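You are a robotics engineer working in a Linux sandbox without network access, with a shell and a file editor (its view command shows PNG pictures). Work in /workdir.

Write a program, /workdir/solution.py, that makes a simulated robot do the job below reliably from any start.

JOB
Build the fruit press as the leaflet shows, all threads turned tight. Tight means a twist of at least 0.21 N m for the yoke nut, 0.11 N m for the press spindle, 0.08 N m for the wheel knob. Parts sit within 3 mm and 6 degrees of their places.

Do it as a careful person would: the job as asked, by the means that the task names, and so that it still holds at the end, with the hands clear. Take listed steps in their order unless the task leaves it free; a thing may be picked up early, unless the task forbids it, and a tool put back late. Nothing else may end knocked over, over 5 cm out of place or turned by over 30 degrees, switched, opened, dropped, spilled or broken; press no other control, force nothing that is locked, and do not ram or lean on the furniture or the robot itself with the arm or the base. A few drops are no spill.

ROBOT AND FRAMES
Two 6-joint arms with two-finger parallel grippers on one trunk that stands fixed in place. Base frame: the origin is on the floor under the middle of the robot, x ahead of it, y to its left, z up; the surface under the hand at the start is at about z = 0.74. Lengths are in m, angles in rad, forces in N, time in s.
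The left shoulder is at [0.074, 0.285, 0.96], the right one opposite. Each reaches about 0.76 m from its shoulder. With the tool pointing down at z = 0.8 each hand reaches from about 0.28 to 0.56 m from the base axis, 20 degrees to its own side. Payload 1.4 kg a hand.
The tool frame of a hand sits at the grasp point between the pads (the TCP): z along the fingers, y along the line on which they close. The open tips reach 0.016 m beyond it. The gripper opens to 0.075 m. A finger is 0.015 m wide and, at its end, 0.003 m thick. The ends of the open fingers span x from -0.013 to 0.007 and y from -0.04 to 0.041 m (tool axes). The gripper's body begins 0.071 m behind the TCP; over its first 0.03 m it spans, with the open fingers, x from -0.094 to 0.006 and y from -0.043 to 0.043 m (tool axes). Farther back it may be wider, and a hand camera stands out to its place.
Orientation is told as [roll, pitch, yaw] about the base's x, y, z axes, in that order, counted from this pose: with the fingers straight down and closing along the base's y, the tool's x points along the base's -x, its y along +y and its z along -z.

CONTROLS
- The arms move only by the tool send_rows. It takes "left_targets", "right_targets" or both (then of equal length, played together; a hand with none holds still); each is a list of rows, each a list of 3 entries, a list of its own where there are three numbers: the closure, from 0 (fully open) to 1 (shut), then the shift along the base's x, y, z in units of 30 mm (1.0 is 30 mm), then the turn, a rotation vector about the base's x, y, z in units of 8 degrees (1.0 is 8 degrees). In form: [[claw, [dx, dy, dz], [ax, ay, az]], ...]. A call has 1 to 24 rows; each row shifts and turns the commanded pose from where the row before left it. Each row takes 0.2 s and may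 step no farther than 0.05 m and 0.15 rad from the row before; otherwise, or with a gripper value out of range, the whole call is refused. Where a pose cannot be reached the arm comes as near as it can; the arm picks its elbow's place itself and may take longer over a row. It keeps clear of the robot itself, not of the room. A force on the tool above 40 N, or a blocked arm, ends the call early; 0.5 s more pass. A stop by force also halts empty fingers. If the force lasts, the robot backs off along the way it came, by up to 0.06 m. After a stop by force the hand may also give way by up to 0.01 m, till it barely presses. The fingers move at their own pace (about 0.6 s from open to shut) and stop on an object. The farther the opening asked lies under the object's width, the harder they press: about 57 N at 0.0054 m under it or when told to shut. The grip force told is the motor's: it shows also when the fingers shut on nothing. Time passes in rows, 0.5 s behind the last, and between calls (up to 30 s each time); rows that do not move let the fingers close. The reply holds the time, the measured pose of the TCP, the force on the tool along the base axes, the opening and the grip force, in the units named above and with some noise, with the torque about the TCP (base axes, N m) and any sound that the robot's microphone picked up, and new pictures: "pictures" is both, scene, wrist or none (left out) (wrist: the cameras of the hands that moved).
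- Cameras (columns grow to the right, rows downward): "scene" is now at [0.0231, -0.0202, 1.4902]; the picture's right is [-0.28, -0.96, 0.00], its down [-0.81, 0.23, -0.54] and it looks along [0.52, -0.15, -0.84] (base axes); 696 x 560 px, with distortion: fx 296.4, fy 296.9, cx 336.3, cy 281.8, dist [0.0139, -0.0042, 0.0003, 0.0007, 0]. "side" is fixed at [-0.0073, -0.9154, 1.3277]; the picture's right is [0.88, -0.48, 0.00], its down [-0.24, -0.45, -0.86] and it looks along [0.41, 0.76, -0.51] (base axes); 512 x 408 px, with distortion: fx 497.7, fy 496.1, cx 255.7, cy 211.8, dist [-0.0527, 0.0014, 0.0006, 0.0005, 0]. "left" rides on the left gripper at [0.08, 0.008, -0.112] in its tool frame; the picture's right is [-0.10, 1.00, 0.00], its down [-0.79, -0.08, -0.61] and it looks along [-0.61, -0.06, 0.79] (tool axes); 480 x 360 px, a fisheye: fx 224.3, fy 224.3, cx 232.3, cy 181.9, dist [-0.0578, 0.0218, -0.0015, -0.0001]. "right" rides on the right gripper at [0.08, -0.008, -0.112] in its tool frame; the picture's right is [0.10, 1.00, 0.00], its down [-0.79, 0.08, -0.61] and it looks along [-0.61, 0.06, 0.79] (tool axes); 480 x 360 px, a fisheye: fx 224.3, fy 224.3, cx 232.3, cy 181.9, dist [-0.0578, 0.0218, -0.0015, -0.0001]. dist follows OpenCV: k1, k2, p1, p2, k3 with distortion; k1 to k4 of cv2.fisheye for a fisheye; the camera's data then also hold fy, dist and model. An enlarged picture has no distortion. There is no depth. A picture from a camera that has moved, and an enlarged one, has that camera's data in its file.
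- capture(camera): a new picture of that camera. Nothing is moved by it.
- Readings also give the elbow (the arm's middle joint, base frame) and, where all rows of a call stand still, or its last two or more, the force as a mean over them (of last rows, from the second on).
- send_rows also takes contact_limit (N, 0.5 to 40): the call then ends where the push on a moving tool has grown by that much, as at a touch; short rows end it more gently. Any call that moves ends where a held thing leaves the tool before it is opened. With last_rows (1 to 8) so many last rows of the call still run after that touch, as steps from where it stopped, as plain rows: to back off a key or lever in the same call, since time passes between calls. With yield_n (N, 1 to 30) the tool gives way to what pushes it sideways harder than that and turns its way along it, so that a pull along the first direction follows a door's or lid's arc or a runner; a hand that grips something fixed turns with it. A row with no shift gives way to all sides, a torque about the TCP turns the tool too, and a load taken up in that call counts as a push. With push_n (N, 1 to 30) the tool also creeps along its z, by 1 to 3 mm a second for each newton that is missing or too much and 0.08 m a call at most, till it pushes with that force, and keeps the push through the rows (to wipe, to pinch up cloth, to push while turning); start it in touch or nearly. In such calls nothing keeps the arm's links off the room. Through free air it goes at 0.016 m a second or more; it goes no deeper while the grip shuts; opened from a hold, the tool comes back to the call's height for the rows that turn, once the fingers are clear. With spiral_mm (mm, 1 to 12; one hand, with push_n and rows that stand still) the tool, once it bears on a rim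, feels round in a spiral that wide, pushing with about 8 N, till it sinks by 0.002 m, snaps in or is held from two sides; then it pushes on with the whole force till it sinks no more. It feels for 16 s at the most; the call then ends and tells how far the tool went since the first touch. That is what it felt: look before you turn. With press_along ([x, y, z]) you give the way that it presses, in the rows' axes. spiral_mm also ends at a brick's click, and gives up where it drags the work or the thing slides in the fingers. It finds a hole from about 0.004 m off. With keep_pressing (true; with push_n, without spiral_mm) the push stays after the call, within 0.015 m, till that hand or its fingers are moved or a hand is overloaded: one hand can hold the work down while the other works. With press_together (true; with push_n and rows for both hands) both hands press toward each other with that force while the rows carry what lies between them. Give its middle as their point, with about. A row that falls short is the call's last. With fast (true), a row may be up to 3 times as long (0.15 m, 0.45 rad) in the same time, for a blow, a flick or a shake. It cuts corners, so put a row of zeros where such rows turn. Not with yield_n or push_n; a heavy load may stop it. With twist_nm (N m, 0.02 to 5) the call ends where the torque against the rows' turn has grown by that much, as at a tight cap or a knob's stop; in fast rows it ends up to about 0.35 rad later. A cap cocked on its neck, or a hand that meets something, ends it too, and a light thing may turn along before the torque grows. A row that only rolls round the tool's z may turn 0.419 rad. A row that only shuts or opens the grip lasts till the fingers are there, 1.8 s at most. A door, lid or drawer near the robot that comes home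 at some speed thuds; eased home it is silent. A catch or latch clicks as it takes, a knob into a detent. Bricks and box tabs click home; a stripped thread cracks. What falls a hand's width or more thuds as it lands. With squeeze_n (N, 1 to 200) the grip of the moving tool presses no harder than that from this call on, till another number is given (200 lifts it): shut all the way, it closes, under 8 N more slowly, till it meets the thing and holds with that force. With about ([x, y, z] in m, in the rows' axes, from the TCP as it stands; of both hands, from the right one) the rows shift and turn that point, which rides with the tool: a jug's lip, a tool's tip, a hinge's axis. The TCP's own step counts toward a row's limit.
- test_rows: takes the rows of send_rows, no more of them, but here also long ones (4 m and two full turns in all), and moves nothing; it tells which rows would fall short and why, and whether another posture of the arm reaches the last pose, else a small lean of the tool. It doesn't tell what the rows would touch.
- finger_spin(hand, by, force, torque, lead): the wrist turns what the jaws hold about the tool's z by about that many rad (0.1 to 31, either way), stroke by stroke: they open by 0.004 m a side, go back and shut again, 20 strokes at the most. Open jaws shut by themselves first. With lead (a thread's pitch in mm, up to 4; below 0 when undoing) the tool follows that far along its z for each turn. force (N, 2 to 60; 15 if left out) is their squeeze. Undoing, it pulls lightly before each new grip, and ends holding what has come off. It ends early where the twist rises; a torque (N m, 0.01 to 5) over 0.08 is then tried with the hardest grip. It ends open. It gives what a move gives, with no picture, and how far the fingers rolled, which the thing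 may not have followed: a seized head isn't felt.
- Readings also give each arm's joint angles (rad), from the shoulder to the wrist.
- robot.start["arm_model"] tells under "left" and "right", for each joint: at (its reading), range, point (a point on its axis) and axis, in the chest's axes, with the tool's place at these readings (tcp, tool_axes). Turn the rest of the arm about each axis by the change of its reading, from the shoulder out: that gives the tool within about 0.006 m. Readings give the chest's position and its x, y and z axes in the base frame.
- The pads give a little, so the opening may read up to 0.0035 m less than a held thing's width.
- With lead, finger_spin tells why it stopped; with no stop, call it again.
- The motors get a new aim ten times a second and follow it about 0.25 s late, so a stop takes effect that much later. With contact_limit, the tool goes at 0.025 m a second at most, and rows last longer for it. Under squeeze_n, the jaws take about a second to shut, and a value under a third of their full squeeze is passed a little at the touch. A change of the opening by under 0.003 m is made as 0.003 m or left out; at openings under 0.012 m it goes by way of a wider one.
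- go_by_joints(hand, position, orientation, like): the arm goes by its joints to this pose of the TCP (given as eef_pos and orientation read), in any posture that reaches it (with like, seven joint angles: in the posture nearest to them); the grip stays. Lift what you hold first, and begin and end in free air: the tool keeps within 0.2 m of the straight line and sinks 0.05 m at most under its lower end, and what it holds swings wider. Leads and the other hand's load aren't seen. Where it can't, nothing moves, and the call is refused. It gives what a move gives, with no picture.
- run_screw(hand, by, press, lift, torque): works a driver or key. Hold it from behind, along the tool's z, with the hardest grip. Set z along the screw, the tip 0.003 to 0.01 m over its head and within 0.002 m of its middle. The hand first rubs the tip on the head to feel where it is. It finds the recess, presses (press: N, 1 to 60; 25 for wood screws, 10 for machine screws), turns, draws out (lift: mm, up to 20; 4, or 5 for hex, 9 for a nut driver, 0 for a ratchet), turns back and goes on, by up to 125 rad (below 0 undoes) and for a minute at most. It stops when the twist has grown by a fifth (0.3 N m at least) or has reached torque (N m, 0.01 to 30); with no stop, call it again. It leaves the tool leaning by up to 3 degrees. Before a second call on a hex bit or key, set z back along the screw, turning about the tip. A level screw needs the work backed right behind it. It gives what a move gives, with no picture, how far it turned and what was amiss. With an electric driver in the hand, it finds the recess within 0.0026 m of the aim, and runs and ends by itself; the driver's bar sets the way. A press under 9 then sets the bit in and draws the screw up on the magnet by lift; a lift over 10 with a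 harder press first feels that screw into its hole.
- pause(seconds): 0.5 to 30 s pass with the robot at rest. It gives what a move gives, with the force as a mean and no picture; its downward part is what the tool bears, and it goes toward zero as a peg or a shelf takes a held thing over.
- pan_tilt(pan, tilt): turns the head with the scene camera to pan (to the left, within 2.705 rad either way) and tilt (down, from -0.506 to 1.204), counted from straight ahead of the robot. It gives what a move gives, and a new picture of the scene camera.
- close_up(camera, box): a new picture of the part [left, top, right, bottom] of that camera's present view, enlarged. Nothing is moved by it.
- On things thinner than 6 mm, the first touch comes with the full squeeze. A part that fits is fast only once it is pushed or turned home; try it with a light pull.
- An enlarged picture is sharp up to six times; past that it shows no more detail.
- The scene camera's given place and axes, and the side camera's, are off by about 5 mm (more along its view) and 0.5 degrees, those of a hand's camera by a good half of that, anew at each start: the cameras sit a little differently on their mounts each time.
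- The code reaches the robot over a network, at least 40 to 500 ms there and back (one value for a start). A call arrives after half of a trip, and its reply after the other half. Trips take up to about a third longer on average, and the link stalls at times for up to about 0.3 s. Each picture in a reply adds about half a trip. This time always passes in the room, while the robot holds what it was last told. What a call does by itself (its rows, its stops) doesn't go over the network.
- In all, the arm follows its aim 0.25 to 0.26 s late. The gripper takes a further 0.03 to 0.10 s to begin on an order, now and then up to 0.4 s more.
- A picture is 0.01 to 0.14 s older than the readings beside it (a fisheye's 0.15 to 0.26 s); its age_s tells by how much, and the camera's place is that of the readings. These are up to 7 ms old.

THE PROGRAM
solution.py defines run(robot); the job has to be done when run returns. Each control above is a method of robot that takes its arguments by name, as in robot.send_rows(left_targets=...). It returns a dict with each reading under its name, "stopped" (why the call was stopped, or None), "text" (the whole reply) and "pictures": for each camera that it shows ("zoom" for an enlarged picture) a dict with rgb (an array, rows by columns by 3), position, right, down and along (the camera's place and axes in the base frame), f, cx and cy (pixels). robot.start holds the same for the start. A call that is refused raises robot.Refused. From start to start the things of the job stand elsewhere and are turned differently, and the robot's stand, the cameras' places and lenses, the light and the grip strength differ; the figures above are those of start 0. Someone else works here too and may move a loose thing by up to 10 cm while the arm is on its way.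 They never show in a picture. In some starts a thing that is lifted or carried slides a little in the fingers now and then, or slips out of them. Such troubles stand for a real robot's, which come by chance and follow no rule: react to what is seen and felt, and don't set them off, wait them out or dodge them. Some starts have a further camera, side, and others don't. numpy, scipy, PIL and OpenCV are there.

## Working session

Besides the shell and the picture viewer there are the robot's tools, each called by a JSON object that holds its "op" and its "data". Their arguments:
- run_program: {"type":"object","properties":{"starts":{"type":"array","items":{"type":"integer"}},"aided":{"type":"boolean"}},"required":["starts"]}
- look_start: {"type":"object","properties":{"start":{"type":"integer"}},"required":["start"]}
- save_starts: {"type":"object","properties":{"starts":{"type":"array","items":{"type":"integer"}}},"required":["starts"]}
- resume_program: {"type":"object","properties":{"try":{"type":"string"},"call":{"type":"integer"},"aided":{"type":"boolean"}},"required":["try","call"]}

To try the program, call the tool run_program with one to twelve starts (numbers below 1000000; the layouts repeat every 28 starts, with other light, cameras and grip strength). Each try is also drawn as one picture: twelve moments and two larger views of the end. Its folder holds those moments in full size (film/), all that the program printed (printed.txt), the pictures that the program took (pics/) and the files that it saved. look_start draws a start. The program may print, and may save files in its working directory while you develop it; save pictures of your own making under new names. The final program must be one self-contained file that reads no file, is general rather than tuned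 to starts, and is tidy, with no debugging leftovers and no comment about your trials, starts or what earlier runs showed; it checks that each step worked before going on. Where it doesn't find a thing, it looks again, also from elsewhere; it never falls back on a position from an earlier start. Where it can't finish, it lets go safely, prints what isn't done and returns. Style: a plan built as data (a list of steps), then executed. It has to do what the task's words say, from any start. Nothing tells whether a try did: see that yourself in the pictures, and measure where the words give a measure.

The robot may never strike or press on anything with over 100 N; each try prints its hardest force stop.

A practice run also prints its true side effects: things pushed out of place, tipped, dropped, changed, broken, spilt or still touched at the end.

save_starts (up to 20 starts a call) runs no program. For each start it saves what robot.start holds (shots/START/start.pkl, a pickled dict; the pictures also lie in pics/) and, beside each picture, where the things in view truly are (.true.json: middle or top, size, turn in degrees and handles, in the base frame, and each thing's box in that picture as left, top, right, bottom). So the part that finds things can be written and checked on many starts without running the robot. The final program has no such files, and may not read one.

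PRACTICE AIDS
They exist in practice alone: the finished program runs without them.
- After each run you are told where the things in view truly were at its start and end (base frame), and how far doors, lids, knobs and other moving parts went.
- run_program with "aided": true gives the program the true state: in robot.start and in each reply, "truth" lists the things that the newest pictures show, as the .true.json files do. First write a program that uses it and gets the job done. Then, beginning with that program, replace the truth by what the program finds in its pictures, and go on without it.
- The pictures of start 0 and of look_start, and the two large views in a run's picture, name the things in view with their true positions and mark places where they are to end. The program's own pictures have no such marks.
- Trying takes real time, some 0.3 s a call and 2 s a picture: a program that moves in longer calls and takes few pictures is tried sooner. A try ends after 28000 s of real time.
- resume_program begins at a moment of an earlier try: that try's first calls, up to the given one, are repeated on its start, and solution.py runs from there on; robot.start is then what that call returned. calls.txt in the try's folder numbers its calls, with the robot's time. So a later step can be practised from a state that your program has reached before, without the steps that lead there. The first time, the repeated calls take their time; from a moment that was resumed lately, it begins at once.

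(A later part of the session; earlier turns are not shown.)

```bash
cd /workdir; cat src/d_vision.py src/e_survey.py src/g_head.py
```

```text
# ---------------------------------------------------------------- pictures

class View:
    """A picture with its camera."""

    def __init__(self, picture):
        self.rgb = picture['rgb']
        self.size = np.array(self.rgb.shape[1::-1])
        self.focal = np.array([picture['f'], picture.get('fy', picture['f'])])
        self.centre = np.array([picture['cx'], picture['cy']])
        self.model, self.dist = picture.get('model'), picture.get('dist')
        u, _, v = np.linalg.svd(np.c_[picture['right'], picture['down'], picture['along']])
        self.pose = pose(picture['position'], u @ v)
        smooth = cv2.GaussianBlur(self.rgb.astype(np.float32), (0, 0), 0.7)
        self.gx = cv2.Sobel(smooth, cv2.CV_32F, 1, 0, scale=1 / 8)
        self.gy = cv2.Sobel(smooth, cv2.CV_32F, 0, 1, scale=1 / 8)
        self.faint = max(1.5, 1.7 * np.median(np.sqrt((self.gx ** 2 + self.gy ** 2).sum(2))[::3, ::3]))
        self.screens, self._edge_maps = [], {}      # screens: the parts of the hand in it

    def palette(self):
        return Palette(self)

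    def _pixels(self, local):
        k = self.dist
        if self.model == 'fisheye':
            r = norm(local[..., :2], axis=-1, keepdims=True) + 1e-12
            angle = np.arctan2(r, local[..., 2:])
            plane = local[..., :2] / r * angle * np.polyval([*k[::-1], 1], angle ** 2)
        else:
            plane = local[..., :2] / np.maximum(local[..., 2:], 1e-3)
            if self.model == 'radial':
                a, b = plane[..., :1], plane[..., 1:]
                r2 = np.minimum(a * a + b * b, 3)
                plane = plane * (1 + k[0] * r2 + k[1] * r2 * r2) + np.concatenate(
                    [2 * k[2] * a * b + k[3] * (r2 + 2 * a * a), k[2] * (r2 + 2 * b * b) + 2 * k[3] * a * b], -1)
        return plane * self.focal + self.centre

    def project(self, points):
        return self._pixels((np.asarray(points, float) - self.pose[:3, 3]) @ self.pose[:3, :3])

    def slopes(self, points):
        """The points' pixels, and how these move with the points (n by 2 by 3)."""
        pixels = self.project(points)
        return pixels, np.stack([(self.project(points + step) - pixels) / 1e-5 for step in np.eye(3) * 1e-5], -1)

    def inside(self, pixels, border=3):
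        within = ((pixels >= border) & (pixels <= self.size - 1 - border)).all(-1)
        if self.model == 'fisheye':
            within &= norm((pixels - self.centre) / self.focal, axis=-1) < 1.02
        return within

    def colours(self, pixels):
        where = np.clip(np.round(pixels).astype(int), 0, self.size - 1)
        return self.rgb[where[..., 1], where[..., 0]].astype(float)

    def _strength(self, across2, along2):
        power = np.maximum(across2 - 2 * along2, 0)
        return power / (power + 4 * self.faint ** 2) * (power > self.faint ** 2)

    def edges_across(self, pixels, normals, reach, keep=4):
        """The strongest edges on a line through each pixel: their offsets along the normal, and strengths."""
        steps = np.arange(-reach - 1, reach + 1.01, 0.5, dtype=np.float32)
        grid = (pixels[:, None] + steps[:, None] * normals[:, None]).astype(np.float32)
        gx, gy = (cv2.remap(g, grid, None, cv2.INTER_CUBIC) for g in (self.gx, self.gy))
        nx, ny = normals[:, :1, None].astype(np.float32), normals[:, 1:, None].astype(np.float32)
        across, along = ((gx * nx + gy * ny) ** 2).sum(2), ((gy * nx - gx * ny) ** 2).sum(2)
        before, here, after = across[:, :-2], across[:, 1:-1], across[:, 2:]
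        strength = self._strength(here, along[:, 1:-1]) * ((here >= before) & (here > after))
        where = steps[1:-1] + 0.25 * (after - before) / np.maximum(2 * here - before - after, 1e-6)
        best = np.argsort(-strength * (1 - 0.3 * (steps[1:-1] / reach) ** 2), 1)[:, :keep]
        return np.take_along_axis(where, best, 1).clip(-99, 99), np.take_along_axis(strength, best, 1)

    def edge_maps(self, width=3):
        """For eight directions, how much each pixel's neighbourhood stands out by an edge across that direction."""
        if width not in self._edge_maps:
            xx, xy, yy = (self.gx ** 2).sum(2), (self.gx * self.gy).sum(2), (self.gy ** 2).sum(2)
            maps = []
            for angle in np.arange(8) * np.pi / 8:
                c, s = np.float32(np.cos(angle)), np.float32(np.sin(angle))
                across = c * c * xx + 2 * c * s * xy + s * s * yy
                edges = self._strength(across, 1.5 * (xx + yy - across)).astype(np.float32)
                near = cv2.GaussianBlur(cv2.dilate(edges, np.ones((width, width))), (0, 0), width / 3)
                maps.append(near - 0.5 * cv2.blur(near, (7 * width, 7 * width)))
            self._edge_maps[width] = np.pad(np.array(maps), ((0, 0), (1, 1), (1, 1)))
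        return self._edge_maps[width]


# ---------------------------------------------------------------- fitting models to a picture

@dataclass(eq=False)
class Freedom:
    """How far something may lie from where it is thought to be: columns of spread are twists in the pivot frame."""
    pivot: np.ndarray
    spread: np.ndarray

    def motion(self, amounts):
        return self.pivot @ offset(self.spread @ amounts) @ inv(self.pivot)

    def rates(self, points):
        """How the points move with each column (n by 3 by columns)."""
        shifts, turns = self.pivot[:3, :3] @ self.spread[:3], self.pivot[:3, :3] @ self.spread[3:]
        return shifts + np.cross(turns.T, (points - self.pivot[:3, 3])[:, None]).transpose(0, 2, 1)


def freedom(pivot, shift_mm, turn_deg):
    spread = np.diag(np.r_[np.broadcast_to(shift_mm, 3) * MM, np.broadcast_to(turn_deg, 3) * DEG])
    return Freedom(pivot, spread[:, spread.any(0)])


@dataclass(eq=False)
class Item:
    """A shape in a fit. It moves with its freedoms; one that rides on the hand keeps its place in the picture."""
    shape: Shape
    pose: np.ndarray
    freedoms: tuple = ()
    rides: bool = False
    seen: int = 0            # edge points in view
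    match: float = 0.0       # share of them that lie on an edge of the picture
    weakest: float = 0.0     # the same for the direction of edges that fits worst

    @property
    def fits(self):
        return self.seen >= 12 and self.match >= self.shape.evidence[0] and self.weakest >= self.shape.evidence[1]


def hidden(points, eye, items):
    """Which points the items hide from the eye."""
    behind = np.zeros(len(points), bool)
    for item in items:
        back = inv(item.pose)
        behind[~behind] = item.shape.hides(apply(back, points[~behind]), apply(back, eye))
    return behind


class Fit:
    """Moves a camera and some items, within their freedoms, till the items' edges lie on those of a picture."""
    SPACING = 3.0            # px between edge points
    NOISE = 1.2              # px; allows for errors that neighbouring points share

    def __init__(self, view, items, camera=None, screens=(), after=None):
        """after: a fit of other items to the same picture, whose result is taken as given."""
        self.view, self.items, self.camera, self.screens = view, items, camera, list(screens)
        self.columns, count = (dict(after.columns), len(after.amounts)) if after else ({}, 0)
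        for free in ([camera] if camera else []) + [f for item in items for f in item.freedoms]:
            if free not in self.columns:
                self.columns[free] = slice(count, count + free.spread.shape[1])
                count += free.spread.shape[1]
        self.amounts, self.covariance, self.score = np.zeros(count), np.eye(count), 0.0
        if after:
            known = len(after.amounts)
            self.amounts[:known], self.covariance[:known, :known] = after.amounts, after.covariance
        self.expected, self.sureness = self.amounts.copy(), inv(self.covariance)

    def start_from(self, other):
        for free in self.columns.keys() & other.columns.keys():
            self.amounts[self.columns[free]] = other.amounts[other.columns[free]]
        return self

    def moved(self, free):
        return free.motion(self.amounts[self.columns[free]]) if free else np.eye(4)

    def pose_of(self, item):
        """The item's fitted pose; for one that rides, as it would be with the camera unmoved."""
        T = item.pose
        for free in item.freedoms[::-1]:
            T = self.moved(free) @ T
        return T

    def _apparent(self, item):
        return self.pose_of(item) if item.rides else inv(self.moved(self.camera)) @ self.pose_of(item)

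    def _sample(self):
        """Picks the edge points that are in view."""
        eye, poses = self.view.pose[:3, 3], [self._apparent(item) for item in self.items + self.screens]
        local, owner = [], []
        for index, (item, T) in enumerate(zip(self.items, poses)):
            edges = item.shape.edges_from(apply(inv(T), eye))
            scale = self.view.focal[0] / norm(apply(T, item.shape.centre) - eye)
            edges = edges[::max(1, int(round(self.SPACING / (scale * EDGE_STEP))))]
            points = apply(T, edges[:, :3])
            rays = (points - eye) / norm(points - eye, axis=1, keepdims=True)
            good = self.view.inside(self.view.project(points)) & (rays @ self.view.pose[:3, 2] > 0.2)
            good &= np.abs((rays * (edges[:, 3:] @ T[:3, :3].T)).sum(1)) < 0.96
            local.append(edges[good])
            owner.append(np.full(good.sum(), index))
        self.local, self.owner = np.vstack(local), np.concatenate(owner)
        visible = ~hidden(self._points()[0], eye, [Item(item.shape, T) for item, T in zip(self.items + self.screens, poses)])
        self.local, self.owner = self.local[visible], self.owner[visible]
        return len(self.owner) >= 8

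    def count(self):
        """How many edge points are in view."""
        self._sample()
        return len(self.owner)

    def _points(self):
        poses = np.array([self._apparent(item) for item in self.items])[self.owner]
        return (np.einsum('nij,nj->ni', poses[:, :3, :3], self.local[:, :3]) + poses[:, :3, 3],
                np.einsum('nij,nj->ni', poses[:, :3, :3], self.local[:, 3:]))

    def _linearise(self):
        """The points' pixels, the edges' normals there, and how the pixels move with the amounts."""
        points, directions = self._points()
        pixels, slopes = self.view.slopes(points)
        along = np.einsum('nij,nj->ni', slopes, directions)
        normals = np.c_[-along[:, 1], along[:, 0]] / (norm(along, axis=1, keepdims=True) + 1e-12)
        rates = np.zeros((len(points), 3, len(self.amounts)))
        camera = self.moved(self.camera)
        for index, item in enumerate(self.items):
            mine = np.flatnonzero(self.owner == index)
            for free in item.freedoms if len(mine) else ():
                rates[mine, :, self.columns[free]] = (free.rates(points[mine]) if item.rides else
                                                      camera[:3, :3].T @ free.rates(apply(camera, points[mine])))
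        if self.camera:
            fixed = ~np.array([item.rides for item in self.items])[self.owner]
            rates[fixed, :, self.columns[self.camera]] = -self.camera.rates(points[fixed])
        return pixels, normals, slopes @ rates

    def refine(self, reaches=(5, 2.5), resample=True):
        """Pulls the edges onto those of the picture, from as many pixels away as the first reach."""
        for reach in reaches:
            if resample and not self._sample():
                self.score = 0.0
                for item in self.items:
                    item.seen, item.match, item.weakest = 0, 0.0, 0.0
                return self
            pixels, normals, rates = self._linearise()
            where, strength = self.view.edges_across(pixels, normals, reach)
            J, start = np.einsum('ni,nik->nk', normals, rates), self.amounts.copy()
            for width in np.geomspace(reach / 1.7, 0.7, 7):
                misses = where - (J @ (self.amounts - start))[:, None]
                pull = strength * np.exp(-0.5 * (misses / width) ** 2)
                weight = pull.sum(1) / (pull.sum(1) + 0.15) / max(self.NOISE, width) ** 2
                miss = (pull * misses).sum(1) / (pull.sum(1) + 1e-9)
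                information = J.T @ (J * weight[:, None]) + self.sureness
                self.amounts = self.amounts + np.linalg.solve(
                    information, J.T @ (weight * miss) - self.sureness @ (self.amounts - self.expected))
        self.covariance = inv(information)
        misses = where - (J @ (self.amounts - start))[:, None]
        self.hits = (np.minimum(2 * strength, 1) * np.exp(-0.5 * (misses / 0.9) ** 2)).max(1)
        surprise = self.amounts - self.expected
        self.score = self.hits.sum() - 0.25 * len(self.hits) - 0.5 * surprise @ self.sureness @ surprise
        facing = (normals @ [np.cos(np.arange(12) * np.pi / 12), np.sin(np.arange(12) * np.pi / 12)]) ** 4
        for index, item in enumerate(self.items):
            mine = self.owner == index
            item.seen, item.match = mine.sum(), self.hits[mine].sum() / max(mine.sum(), 1)
            item.weakest = ((self.hits[mine] @ facing[mine] + 4 * item.match) / (facing[mine].sum(0) + 4)).min()
        return self

    def search(self, tries=4, budget=12000):
        """Tries a grid over the freedoms that move the picture most, then refines the best places."""
        if not self._sample():
            return self.refine()
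        pixels, normals, rates = (a[::max(1, len(self.owner) // 350)] for a in self._linearise())
        spread = np.linalg.cholesky(inv(self.sureness))
        _, sizes, ways = np.linalg.svd(rates.reshape(-1, len(spread)) @ spread / np.sqrt(len(pixels)), False)
        step = 2.0
        while np.prod(2 * np.floor(2.7 * sizes / step) + 1) > budget:
            step *= 1.1
        counts = np.floor(2.7 * sizes / step).astype(int)
        used = np.flatnonzero(counts)
        if not len(used):
            return self.refine()
        grid = np.array(list(itertools.product(*(range(-n, n + 1) for n in counts[used]))), float)
        strides = spread @ ways[used].T * step / sizes[used]
        sigmas = norm(grid * step / sizes[used], axis=1)
        grid, sigmas = grid[sigmas < 3.3], sigmas[sigmas < 3.3]
        shifts = (rates @ strides).astype(np.float32) @ grid.T.astype(np.float32)
        columns, rows = (np.clip(shifts[:, k] + (pixels[:, k, None] + 1.5).astype(np.float32), 0,
                                 self.view.size[k] + 1).astype(np.int32) for k in (0, 1))
        direction = np.round(np.arctan2(normals[:, 1], normals[:, 0]) / (np.pi / 8)).astype(int) % 8
        maps = self.view.edge_maps(2 * int(max(1, step / 2.5)) + 1)
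        scores = maps[direction[:, None], rows, columns].mean(0) - 0.002 * sigmas ** 2
        start, results, top = self.amounts, [], scores.max()
        for _ in range(tries):
            best = scores.argmax()
            if results and scores[best] < 0.7 * top:
                break
            self.amounts = start + strides @ grid[best]
            self.refine((max(4, 1.5 * step), max(3, 0.8 * step), 2.5), resample=False)
            results.append((self.score, self.amounts))
            scores[norm(grid - grid[best], axis=1) < 2.5] = -9
        self.amounts = max(results, key=lambda result: result[0])[1]
        return self.refine((3, 2))

    @property
    def match(self):
        return sum(item.match * item.seen for item in self.items) / max(1, sum(item.seen for item in self.items))


# ---------------------------------------------------------------- finding things in a wide picture

def ground_grid(step, z=TABLE_Z):
    """Points on the table's plane, as far as any arm reaches."""
    x, y = np.meshgrid(np.arange(0.08, 0.9, step), np.arange(-0.8, 0.8, step), indexing='ij')
    points = np.c_[x.ravel(), y.ravel(), np.full(x.size, z)]
    return points[np.min([norm(points[:, :2] - SHOULDER[hand][:2], axis=1) for hand in HANDS], 0) < 0.8]


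def stitched(tiles):
    """One picture out of enlarged pictures from one place."""
    f = np.mean([tile['f'] for tile in tiles])
    boxes = np.array([(np.array([[0, 0], tile['rgb'].shape[1::-1]]) - [tile['cx'], tile['cy']]) * f / tile['f']
                      for tile in tiles])
    low = boxes[:, 0].min(0)
    size = tuple((boxes[:, 1].max(0) - low).astype(int).tolist())
    rgb = np.zeros((size[1], size[0], 3), np.uint8)
    for tile, box in zip(tiles, boxes):
        warp = np.c_[np.eye(2) * f / tile['f'], box[0] - low]
        cv2.warpAffine(tile['rgb'], warp, size, rgb, cv2.INTER_CUBIC, cv2.BORDER_TRANSPARENT)
    return {**tiles[0], 'rgb': rgb, 'f': f, 'cx': -low[0], 'cy': -low[1]}


class Palette:
    """The colours of a picture, counted from that of the table, which is what most of the work area shows."""

    def __init__(self, view):
        self.masks = {}
        logs = np.log(cv2.GaussianBlur(view.rgb.astype(np.float32), (0, 0), 1.0) + 3)
        self.chroma, self.light = logs[..., [0, 2]] - logs[..., 1:2], logs[..., 1]
        pixels = view.project(ground_grid(0.008))
        columns, rows = pixels[view.inside(pixels)].round().astype(int).T
        lit = self.light[rows, columns] > np.percentile(self.light[rows, columns], 80) - 0.6
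        chroma, light = self.chroma[rows, columns][lit], self.light[rows, columns][lit]
        blueness = chroma[:, 1] - chroma[:, 0]
        table = np.abs(blueness - np.percentile(blueness, 80)) < 0.07
        self.chroma -= np.median(chroma[table], 0)
        self.light -= np.median(light[table])

    def mask(self, names):
        """How much each pixel is like one of these colours, which bright light may bleach."""
        if not self.masks.keys() >= set(names):
            for name in set(names) - self.masks.keys():
                colour, spread = np.float32(COLOURS[name][:2]), COLOURS[name][2]
                strength = np.clip(self.chroma @ colour / max(colour @ colour, 1e-6), COLOURS[name][3], 1.3)
                stray = ((self.chroma - strength[..., None] * colour) ** 2).sum(2)
                self.masks[name] = np.exp(-0.5 * stray / (spread * (0.5 + 0.5 * strength)) ** 2)
                if name == 'black':
                    self.masks[name] *= self.light < cv2.blur(self.light, (61, 61)) - 0.3
        return np.max([self.masks[name] for name in names], 0)


def outline_from_above(shape, rest):
    """Edge points, points on the top, and points on the table around it, for a shape that lies in the pose rest."""
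    edges = np.c_[apply(rest, shape.edges[:, :3]), shape.edges[:, 3:] @ rest[:3, :3].T]
    eye = apply(inv(rest), UP * 5)
    edges = edges[~shape.hides(shape.edges[:, :3], eye) & (np.abs(edges[:, 5]) < 0.7)]
    skin = apply(rest, shape.skin)
    low, high = skin.min(0)[:2] - 0.012, skin.max(0)[:2] + 0.012
    x, y = np.random.default_rng(0).uniform(low, high, (1500, 2)).T
    z = np.max([solid.heights(rest, x, y) for solid in shape.solids], 0)
    tops, beside = np.c_[x, y, z][z > 0], np.c_[x, y, 0 * x][z <= 0]
    return edges[np.linspace(0, len(edges) - 1, 70).astype(int)], tops[:40], beside[:25]


def candidates(view, mask, shape, rest, looks, places, count=4):
    """The likeliest poses of a shape on the table, by its colour's mask and by the picture's edges."""
    edges, tops, beside = outline_from_above(shape, rest)
    reach = norm(tops[:, :2], axis=1).max()
    turns = [rz(yaw) for yaw in (np.arange(0, 2 * np.pi / looks, min(0.25, 0.005 / reach)) if looks else [0])]
    places = places[view.inside(view.project(places))]
    if not len(places):
        return []
    maps, mask = view.edge_maps(), np.pad(mask, 1)

    def scores(places, turns, by_edges):
        pixels, slopes = (a.astype(np.float32) for a in view.slopes(places))

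        def cells(points):
            where = (slopes.reshape(-1, 3) @ points.T.astype(np.float32)).reshape(len(places), 2, -1) + pixels[..., None]
            return tuple(np.clip(where[:, k] + 1.5, 0, view.size[k] + 1).astype(np.int32) for k in (1, 0))
        rows = []
        for turn in turns:
            rows.append(0.4 * mask[cells(tops @ turn.T)].mean(1) - 0.4 * mask[cells(beside @ turn.T)].mean(1))
            if by_edges:
                along = slopes @ turn @ edges[:, 3:].T
                direction = np.round(np.arctan2(along[:, 0], -along[:, 1]) / (np.pi / 8)).astype(int) % 8
                rows[-1] += maps[(direction, *cells(edges[:, :3] @ turn.T))].mean(1)
        return np.array(rows)
    places = places[np.argsort(-scores(places, turns[::4], False).max(0))[:500]]
    places = (places[:, None] + np.array(list(itertools.product((-2, 2), (-2, 2), (0,)))) * MM).reshape(-1, 3)
    table, found = scores(places, turns, True), []
    for _ in range(count):
        turn, place = np.unravel_index(table.argmax(), table.shape)
        found.append(pose(places[place], turns[turn]) @ rest)
        table[:, norm(places - places[place], axis=1) < min(0.5 * reach, 0.012)] = -9
    return found


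def colour_share(view, mask, shape, T, rest, screens):
    """How much of the visible top of a shape at T has its colour."""
    points = apply(T @ inv(rest), outline_from_above(shape, rest)[1])
    pixels = view.project(points[~hidden(points, view.pose[:3, 3], screens)])
    return mask[tuple(pixels[view.inside(pixels)].round().astype(int).T[::-1])].sum() / max(len(pixels), 10)


# ---------------------------------------------------------------- the head camera

class Head:
    """Surveys the table. The arms have to be out of the way."""
    TILE = np.array([232, 187])      # px of the whole picture that one enlarged picture covers

    def __init__(self, robot, world):
        self.robot, self.world = robot, world
        self.error, self.doubt = np.eye(4), doubt(5, 0.5)

    def _view(self, picture):
        view = View(picture)
        view.pose = view.pose @ self.error
        return view

    def whole(self):
        return self._view(self.robot.capture(camera='scene')['pictures']['scene'])

    def enlarged(self, whole, points):
        """An enlarged picture that holds all these points."""
        pixels = whole.project(points)
        low, high = np.maximum(pixels.min(0) - 8, 0), np.minimum(pixels.max(0) + 8, whole.size)
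        counts = np.ceil((high - low) / (self.TILE - 4)).astype(int)
        first = np.clip((low + high - counts * (self.TILE - 4)) / 2, 0, None)
        corners = [np.minimum(first + np.array(index) * (self.TILE - 4), whole.size - self.TILE)
                   for index in np.ndindex(*counts)]
        return self._view(stitched([self.robot.close_up(camera='scene', box=np.r_[corner, corner + self.TILE].tolist())
                                    ['pictures']['zoom'] for corner in corners]))

    def align(self, view, wanted=()):
        """Fits the camera and the known things to a picture."""
        camera = Freedom(view.pose, np.diag(self.doubt))
        fit = self.world.fit(view, camera, wanted)
        if fit:
            aligned = fit.moved(camera) @ view.pose
            self.error, view.pose, self.doubt = self.error @ inv(view.pose) @ aligned, aligned, doubt(4, 0.4)

    def table_view(self, whole):
        table = self.world.table
        near = np.min([norm(table[:, :2] - SHOULDER[hand][:2], axis=1) for hand in HANDS], 0) < 0.76
        return self.enlarged(whole, table[near & (np.abs(table[:, 1]) < 0.7)])

    def survey(self):
        """Finds the table and the things on it."""
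        whole = self.whole()
        self.world.read_room(whole)
        view = self.table_view(whole)
        self.world.find_missing([view])
        self.align(view)
        whole.pose = view.pose
        self.world.read_room(whole)

    def check(self, suspects):
        """Looks at the table anew. Gives the picture, and the things that it does not show where they were."""
        world, view = self.world, self.table_view(self.whole())
        loose = [thing for thing in world.located() if thing.support in (None, world.rack)]
        for thing in loose:
            thing.loosen(1)
        self.align(view, [*loose, *suspects])
        gone = [thing for thing in loose if thing.absent] + [thing for thing in suspects if not thing.shown]
        return view, {next(link for link in thing.stack if link in gone) for thing in gone}
```

```bash
cd /workdir; cat src/f_world.py
```

```text
# ---------------------------------------------------------------- what is where

def doubt(shift_mm, turn_deg):
    return np.r_[np.broadcast_to(shift_mm, 3) * MM, np.broadcast_to(turn_deg, 3) * DEG]


LEAST_DOUBT = doubt(0.25, 0.15)
ON_TABLE, FALLEN = doubt((2.5, 2.5, 0), (0, 0, 2)), doubt(4, 5)
ROBOT = Item(Shape([prism(rectangle(200, 840), 880, 920, place=at(60), show='')]
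                   + [prism(45, 920, 1000, place=at(60, side), show='') for side in (-300, 300)]), np.eye(4))
MAST = Shape([prism(100, 920, 1450)])


@dataclass(eq=False)
class Thing:
    name: str
    kind: Kind
    support: 'Thing' = None     # what it rests on; None for the table
    local: np.ndarray = None    # its pose there; None while it is held or not found
    slack: np.ndarray = None    # how freely it lies there
    doubt: np.ndarray = None    # how far its pose may be off
    sighting: Item = None       # how it fitted the last picture
    tight: bool = False
    bound: 'Place' = None       # where it was last taken to
    trace: np.ndarray = None    # the point near which it last got lost
    astray: bool = False        # whether no hand has set it down since

    @property
    def shown(self):
        return self.sighting is not None and self.sighting.fits

    @property
    def absent(self):
        item = self.sighting
        return item is not None and item.seen >= 12 and (item.match < 0.35 or item.weakest < 0.22)

    @property
    def pose(self):
        return self.support.pose @ self.local if self.support else self.local

    @property
    def stack(self):
        """From what lies on the table up to the thing itself."""
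        return (self.support.stack if self.support else []) + [self]

    @property
    def located(self):
        return all(thing.local is not None for thing in self.stack)

    @property
    def middle(self):
        return apply(self.pose, self.kind.shape.centre)

    def put(self, T, support, slack):
        self.support, self.local = support, inv(support.pose) @ T if support else T
        self.slack = self.doubt = slack

    def lose(self, trace):
        self.support, self.local, self.trace, self.astray = None, None, trace, True

    def forget_turn(self):
        self.doubt = np.r_[self.doubt[:5], 45 * DEG * bool(self.kind.looks)]

    def loosen(self, share):
        self.doubt = np.maximum(self.doubt, share * self.slack)

    def freedom(self):
        doubts = self.doubt.copy()
        upright = tilt_of(self.pose) < 20 * DEG
        if upright and (not self.kind.looks or doubts[5] > 20 * DEG):
            doubts[5] = 0
        return Freedom(self.pose if upright else pose(self.middle), np.diag(doubts)[:, doubts > 0])


@dataclass
class Guess:
    """Where a thing may be, and how well that agrees with the pictures that show the place."""
    pose: np.ndarray
    rest: np.ndarray
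    doubts: np.ndarray
    views: list
    match: float
    score: float


def spread_about(shape, T, doubts):
    return Freedom(pose(apply(T, shape.centre)), np.diag(doubts)[:, doubts > 0])


class Terrain:
    """The height of whatever stands on and around the table, as seen from straight above."""
    CORNER, CELLS, UNIT = np.array([-0.2, -0.95]), (1200, 1800), 0.25 * MM

    def __init__(self, floor, placed):
        self.heights, self.widened = floor.copy(), {}
        for shape, T in placed:
            for solid in shape.solids:
                corners = (apply(T, solid.skin)[:, :2] - self.CORNER) / MM
                low = np.maximum(corners.min(0).astype(int) - 1, 0)
                high = np.minimum(corners.max(0).astype(int) + 3, self.CELLS)
                x, y = np.meshgrid(*(self.CORNER[k] + np.arange(low[k], high[k]) * MM for k in (0, 1)), indexing='ij')
                patch = self.heights[low[0]:high[0], low[1]:high[1]]
                patch[:] = np.maximum(patch, (solid.heights(T, x, y) - TABLE_Z) / self.UNIT)

    def above(self, points, margin):
        """How far the points lie above the highest thing within the margin (mm) around them."""
        cell = 1 if margin <= 8 else 3 if margin <= 20 else 6
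        if margin not in self.widened:
            coarse = cv2.dilate(self.heights, np.ones((cell, cell)))[::cell, ::cell]
            across = 2 * int(round(margin / cell)) + 1
            self.widened[margin] = cv2.dilate(coarse, cv2.getStructuringElement(cv2.MORPH_ELLIPSE, (across, across)))
        heights = self.widened[margin]
        index = np.clip((points[..., :2] - self.CORNER) / (cell * MM) + 0.5, 0, np.array(heights.shape) - 1).astype(int)
        return points[..., 2] - TABLE_Z - heights[index[..., 0], index[..., 1]] * self.UNIT

    def clear(self, points, margin, below=None):
        return self.above(points, margin).min() > (margin if below is None else below) * MM


class World:
    """The things of the job, and the room around them."""

    def __init__(self):
        self.base, self.rack, self.holder = Thing('press base', BASE), Thing('rack', RACK), Thing('holder', HOLDER)
        self.staves = [Thing(f'stave {k + 1}', STAVE, self.rack, slot, doubt((0.5, 2, 0), (0.5, 1, 1)), np.zeros(6))
                       for k, slot in enumerate(RACK_SLOTS)]
        self.spindle = Thing('spindle', SPINDLE, self.holder, at(z=HOLDER_FLOOR),
                             doubt((0.7, 0.7, 0.4), 2), doubt((0.3, 0.3, 0), (1, 1, 45)))
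        self.sieve, self.hoop, self.block = Thing('sieve', SIEVE), Thing('hoop', HOOP), Thing('press block', BLOCK)
        self.cap, self.yoke, self.wheel = Thing('thrust cap', CAP), Thing('yoke', YOKE), Thing('hand wheel', WHEEL)
        self.nuts, self.knob = [Thing('first nut', NUT), Thing('second nut', NUT)], Thing('knob', KNOB)
        self.things = [self.base, self.rack, self.sieve, self.hoop, self.block, self.yoke, self.holder, self.wheel,
                       self.cap, *self.nuts, self.knob, self.spindle, *self.staves]
        self.floor = np.zeros(Terrain.CELLS, np.int16)
        self.table = self.spare = None

    def located(self, but=()):
        return [thing for thing in self.things if thing.located and not set(thing.stack) & set(but)]

    def missing(self):
        return [thing for thing in self.things if thing.local is None]

    def homes(self, thing):
        """The places that are made to keep a thing of this kind."""
        if thing.kind is STAVE:
            return [Place(self.rack, slot, ((16 * MM, MM),)) for slot in RACK_SLOTS]
        return [Place(self.holder, at(z=HOLDER_FLOOR), ((26 * MM, 0.6 * MM),))] if thing.kind is SPINDLE else []

    def seats(self, thing):
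        """The places into which a thing may have dropped."""
        return [place for place in self.homes(thing) + [thing.bound] if place and place.support and place.support.located]

    def terrain(self, but=(), more=(), walls=True):
        return Terrain(self.floor * walls, [(thing.kind.shape, thing.pose) for thing in self.located(but)] + list(more))

    def buried(self, thing):
        """Whether a thing is lost, or has fallen and lies under another."""
        return not thing.located or thing.astray and not self.terrain([thing]).clear(
            apply(thing.pose, thing.kind.shape.skin), 0, -12)

    def read_room(self, view):
        """Finds the table; what stands behind its last visible part counts as a wall."""
        cell = 5
        x, y = np.meshgrid(*(Terrain.CORNER[k] + np.arange(2, Terrain.CELLS[k], cell) * MM for k in (0, 1)),
                           indexing='ij')
        points, eye = np.c_[x.ravel(), y.ravel(), np.full(x.size, TABLE_Z + MM)], view.pose[:3, 3]
        pixels, palette = view.project(points), view.palette
        shows = ((palette.mask(['table']) > 0.25) & (palette.light > -0.9)).astype(np.uint8)
        columns, rows = np.clip(pixels, 0, view.size - 1).round().astype(int).T
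        bare = cv2.morphologyEx(shows, cv2.MORPH_OPEN, np.ones((3, 3)))[rows, columns] & view.inside(pixels)
        bare &= ~hidden(points, eye, [ROBOT]) & (points[:, 0] > 0.1)
        covered = hidden(points, eye, [Item(thing.kind.shape, thing.pose) for thing in self.located()])
        covered = cv2.dilate(covered.reshape(x.shape).astype(np.uint8), np.ones((5, 5)))
        labels = cv2.connectedComponents(cv2.morphologyEx(bare.reshape(x.shape) | covered, cv2.MORPH_OPEN,
                                                          np.ones((5, 5))), connectivity=4)[1].ravel()
        table = labels == np.bincount(labels[labels > 0]).argmax()
        away = norm(points[:, :2] - eye[:2], axis=1)
        sector = np.degrees(np.arctan2(points[:, 1] - eye[1], points[:, 0] - eye[0])).round().astype(int) % 360
        farthest = np.zeros(360)
        np.maximum.at(farthest, sector[table], away[table])
        beyond = (away > farthest[sector] + 0.005) & (farthest[sector] > 0)
        walls = np.kron(beyond.reshape(x.shape), np.ones((cell, cell))) * 0.6 / Terrain.UNIT
        self.floor = Terrain(walls.astype(np.int16), [(ROBOT.shape, ROBOT.pose), (MAST, ROBOT.pose)]).heights
        self.table = points[table] - UP * MM
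        if self.located():
            planes = ConvexHull(np.vstack([apply(thing.pose, thing.kind.shape.skin[::5])[:, :2]
                                           for thing in self.located()])).equations
            table &= (points[:, :2] @ planes[:, :2].T + planes[:, 2]).max(1) < 0.05
            self.spare = cv2.distanceTransform(table.reshape(x.shape).astype(np.uint8), cv2.DIST_L2, 5) * cell * MM

    def room_around(self, points):
        """How much safe table there is around the points."""
        index = np.clip((points[..., :2] - Terrain.CORNER) / (5 * MM), 0, np.array(self.spare.shape) - 1).astype(int)
        return self.spare[index[..., 0], index[..., 1]]

    def in_view(self, view, but=()):
        def shows(thing):
            toward = thing.middle - view.pose[:3, 3]
            return (toward @ view.pose[:3, 2] > -thing.kind.shape.radius
                    and view.inside(view.project(apply(thing.pose, thing.kind.shape.skin[::7]))).any())
        return [thing for thing in self.located(but) if shows(thing)]

    def screens(self, view, but=()):
        return [*(Item(thing.kind.shape, thing.pose) for thing in self.in_view(view, but)), *view.screens, ROBOT]

    def fit(self, view, camera, wanted=()):
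        """Fits the camera and the things in view to a picture, and takes over what fitted well.

        The wanted things are searched for one by one if need be. Gives the fit, or None where nothing fitted."""
        things, screens = self.in_view(view), [*view.screens, ROBOT]
        for thing in self.things:
            thing.sighting = None
        if not things:
            return None
        free = {below: below.freedom() for thing in things for below in thing.stack}
        items = {thing: Item(thing.kind.shape, thing.pose, tuple(free[below] for below in thing.stack))
                 for thing in things}

        def fit_of(some, after=None):
            others = [Item(thing.kind.shape, thing.pose) for thing in things if thing not in some]
            return Fit(view, [items[thing] for thing in some], camera, screens + others, after)

        def fitting():
            return [thing for thing in things if items[thing].fits]
        rigid = Fit(view, [Item(thing.kind.shape, thing.pose) for thing in things], camera, screens).search()
        fit = fit_of(things).start_from(rigid).refine((6, 3.5, 2))
        fit = fit_of(fitting()).start_from(fit).refine((3, 2)) if fitting() else None
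        for thing in wanted:
            if thing in things and items[thing].seen >= 12 and thing not in fitting():
                alone = fit_of([thing], fit).search()
                fit = alone if thing in fitting() else fit
        moves = {}
        for thing, item in items.items():
            thing.sighting = item
        for thing in {below for thing in fitting() for below in thing.stack}:
            moves[thing] = inv(thing.pose) @ fit.moved(free[thing]) @ thing.pose
        for thing, move in moves.items():
            left = np.sqrt(free[thing].spread ** 2 @ np.diag(fit.covariance)[fit.columns[free[thing]]])
            thing.local = thing.local @ move
            thing.doubt = np.where(left > 0, np.maximum(left, np.minimum(LEAST_DOUBT, thing.doubt)), thing.doubt)
        return fit

    def group(self, thing):
        """The shape and the colours of a thing with all that rests on it."""
        def relative(other):
            return np.eye(4) if other is thing else relative(other.support) @ other.local
        members = [other for other in self.things if thing in other.stack
                   and all(link.local is not None for link in other.stack[len(thing.stack):])]
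        if len(members) == 1:
            return thing.kind.shape, thing.kind.colours, thing.kind.looks
        return (Shape([solid.moved(relative(other)) for other in members for solid in other.kind.shape.solids]),
                {colour for other in members for colour in other.kind.colours}, 1)

    def best_turn(self, view, shape, T, turns, screens, doubts):
        """Fits a shape at T with each of the turns about its z; gives the best item, with its fitted pose."""
        items = []
        for turn in turns:
            start = T @ at(R=rz(turn))
            item = Item(shape, start, (spread_about(shape, T, doubts),))
            item.pose = Fit(view, [item], None, screens).refine((6, 4, 2.5)).pose_of(item)
            items.append(item)
        return max(items, key=lambda item: item.match)

    def find_turn(self, thing, view):
        """Tries a thing at all its turns in a picture that shows it from near by."""
        turns = np.arange(thing.kind.twins) * 2 * np.pi / thing.kind.twins / thing.kind.looks
        doubts = np.r_[thing.doubt[:5], 5 * DEG]
        item = self.best_turn(view, thing.kind.shape, thing.pose, turns, self.screens(view, [thing]), doubts)
        if item.fits:
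            thing.put(item.pose, thing.support, doubts)

    def find_side(self, thing, view):
        """Tries a thing both ways up in a picture that shows it from near by, and not edge on."""
        sight_line = apply(inv(thing.pose), view.pose[:3, 3])
        if abs(sight_line[2]) < 0.4 * norm(sight_line):
            return
        shape, screens, items = thing.kind.shape, self.screens(view, [thing]), []
        for T in (thing.pose, thing.pose @ pose(UP * shape.height, rx(np.pi))):
            items.append(Item(shape, T, (spread_about(shape, T, np.maximum(thing.slack, ON_TABLE)),)))
            items[-1].pose = Fit(view, items[-1:], None, screens).search().pose_of(items[-1])
        same, other = (item.seen * (item.match - 0.3) for item in items)
        if items[1].fits and other > 1.1 * same:
            thing.put(items[1].pose, None, thing.slack)
            thing.sighting = items[1]

    def unexplained(self, view, colours):
        """A mask without the known things of these colours."""
        mask = np.ones(view.size[::-1], np.uint8)
        for thing in self.in_view(view):
            for solid in thing.kind.shape.solids if thing.kind.colours[0] in colours else ():
                pixels = view.project(apply(thing.pose, solid.skin))
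                if solid.hole is None and view.inside(pixels).any():
                    cv2.fillConvexPoly(mask, cv2.convexHull(pixels.astype(np.int32)), 0)
        return mask

    def guesses(self, thing, view, mask, terrain):
        """Likely poses of a thing in a picture: each with how it rests there, and how far it may be off."""
        shape, _, looks = self.group(thing)
        places, level = ground_grid(0.008), doubt((3, 3, 0), (0, 0, 4))
        for T in candidates(view, mask, shape, np.eye(4), looks, places[terrain.above(places, 6) > -MM]):
            yield T, np.eye(4), level
        if thing.trace is not None:
            for seat in self.seats(thing):
                yield seat.entry, np.eye(4), level
            places = places[norm(places[:, :2] - thing.trace[:2], axis=1) < 0.25]
            places = np.unique(np.vstack([places] + [places - np.outer(terrain.above(places, margin), UP)
                                                     for margin in (0, 8)]), axis=0)
            for R in (np.eye(3), *thing.kind.rests, *thing.kind.leans):
                for T in candidates(view, mask, shape, shape.lying(R), looks if abs(R[2, 2]) > 0.99 else 1, places, 6):
                    yield T, shape.lying(R), FALLEN

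    def find(self, thing, views):
        """Looks for a thing in pictures of the same scene; true where it is found. One that fell has to show in two."""
        shape, colours, looks = self.group(thing)
        masks = {view: view.palette.mask(colours) * self.unexplained(view, colours) for view in views}
        screens, terrain = {view: self.screens(view) for view in views}, self.terrain(walls=False)

        def rated(T, rest, doubts, items):
            whole = {view: Fit(view, [Item(shape, T)]).count() for view in items}
            items = {view: item for view, item in items.items() if item.seen > max(20, 0.4 * whole[view])}
            skin = apply(T, shape.skin)
            if not items or np.mean(terrain.above(skin, 0) > -2 * MM - doubts[2]) < 0.85 or terrain.clear(skin, 3, 8):
                return None
            share = np.mean([colour_share(view, masks[view], shape, T, rest, screens[view]) for view in items])
            match = np.mean([item.match for item in items.values()]) + 0.06 * min(len(items) - 1, 2)
            strayed = 0 if thing.trace is None else max(0, norm(T[:2, 3] - thing.trace[:2]) - 0.15)
            score = match + 0.4 * share - 0.5 * strayed - 0.06 * bool(doubts[2])
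            return Guess(T, rest, doubts, list(items), match, score) if share > 0.3 else None

        def in_all(guess):
            order = guess.views + [view for view in views if view not in guess.views]
            free, fit = spread_about(shape, guess.pose, guess.doubts), None
            for view in order:
                item = Item(shape, guess.pose, (free,))
                fit = Fit(view, [item], freedom(view.pose, 0.7, 0.1), screens[view], fit).search(2, 2000)
            items = {view: Item(shape, fit.pose_of(item)) for view in order}
            for view in order:
                Fit(view, [items[view]], freedom(view.pose, 0.7, 0.1), screens[view]).refine((3, 2.5))
            return rated(fit.pose_of(item), guess.rest, guess.doubts, items)

        guesses = []
        for view in views[-2:]:
            for T, rest, doubts in self.guesses(thing, view, masks[view], terrain):
                item = self.best_turn(view, shape, T, [0], screens[view], doubts)
                guesses.append(rated(item.pose, rest, doubts, {view: item}))
        guesses = sorted(filter(None, guesses), key=lambda guess: -guess.score)
        if len(views) > 1:
            guesses = sorted(filter(None, map(in_all, guesses[:16])), key=lambda guess: -guess.score)
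        best = next((guess for guess in guesses if guess.doubts is not FALLEN or len(guess.views) > 1), None)
        if not best or best.score < guesses[0].score - 0.1:
            return False
        view = best.views[0]
        if thing.kind.twins > 1:
            turns = np.arange(thing.kind.twins) * 2 * np.pi / thing.kind.twins / max(looks, 1)
            item = self.best_turn(view, shape, best.pose, turns, screens[view], best.doubts)
            best.pose, best.match = item.pose, max(item.match, best.match)
        if best.match >= LEAST_MATCH[thing.kind]:
            self.set_at(thing, best.pose, FALLEN if best.doubts is FALLEN else ON_TABLE)
        return thing.located

    def set_at(self, thing, T, slack):
        """Takes it that a thing lies at about T: in a place that is made for it or on the bare table, if that is near."""
        for seat in self.seats(thing):
            if norm(T[:3, 3] - seat.entry[:3, 3]) < 5 * MM and tilt_of(T) < 6 * DEG:
                turn = yaw_of(inv(seat.entry) @ T)
                turn -= 0 if seat.thread else wrap(turn, 2 * np.pi / thing.kind.folds)
                thing.put(seat.entry @ at(R=rz(turn)), seat.support, seat.slack)
                return
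        shape = thing.kind.shape
        turns = [R @ fold[:3, :3] for R in (np.eye(3), *thing.kind.rests) for fold in around(thing.kind.looks or 72, at())]
        R = max(turns, key=lambda R: R[2] @ T[2, :3])
        level = shifted(shape.lying(rz(yaw_of(T[:3, :3] @ R.T)) @ R), np.r_[apply(T, shape.centre)[:2], TABLE_Z])
        if slack is FALLEN and norm(apply(level, shape.skin) - apply(T, shape.skin), axis=1).max() < 5 * MM:
            T, slack = level, ON_TABLE
        thing.put(T, None, slack)
        thing.loosen(3 * (slack is ON_TABLE))

    def find_missing(self, views):
        in_vain = set()
        for thing in self.missing():
            if thing.kind not in in_vain and not self.find(thing, views):
                in_vain.add(thing.kind)
```

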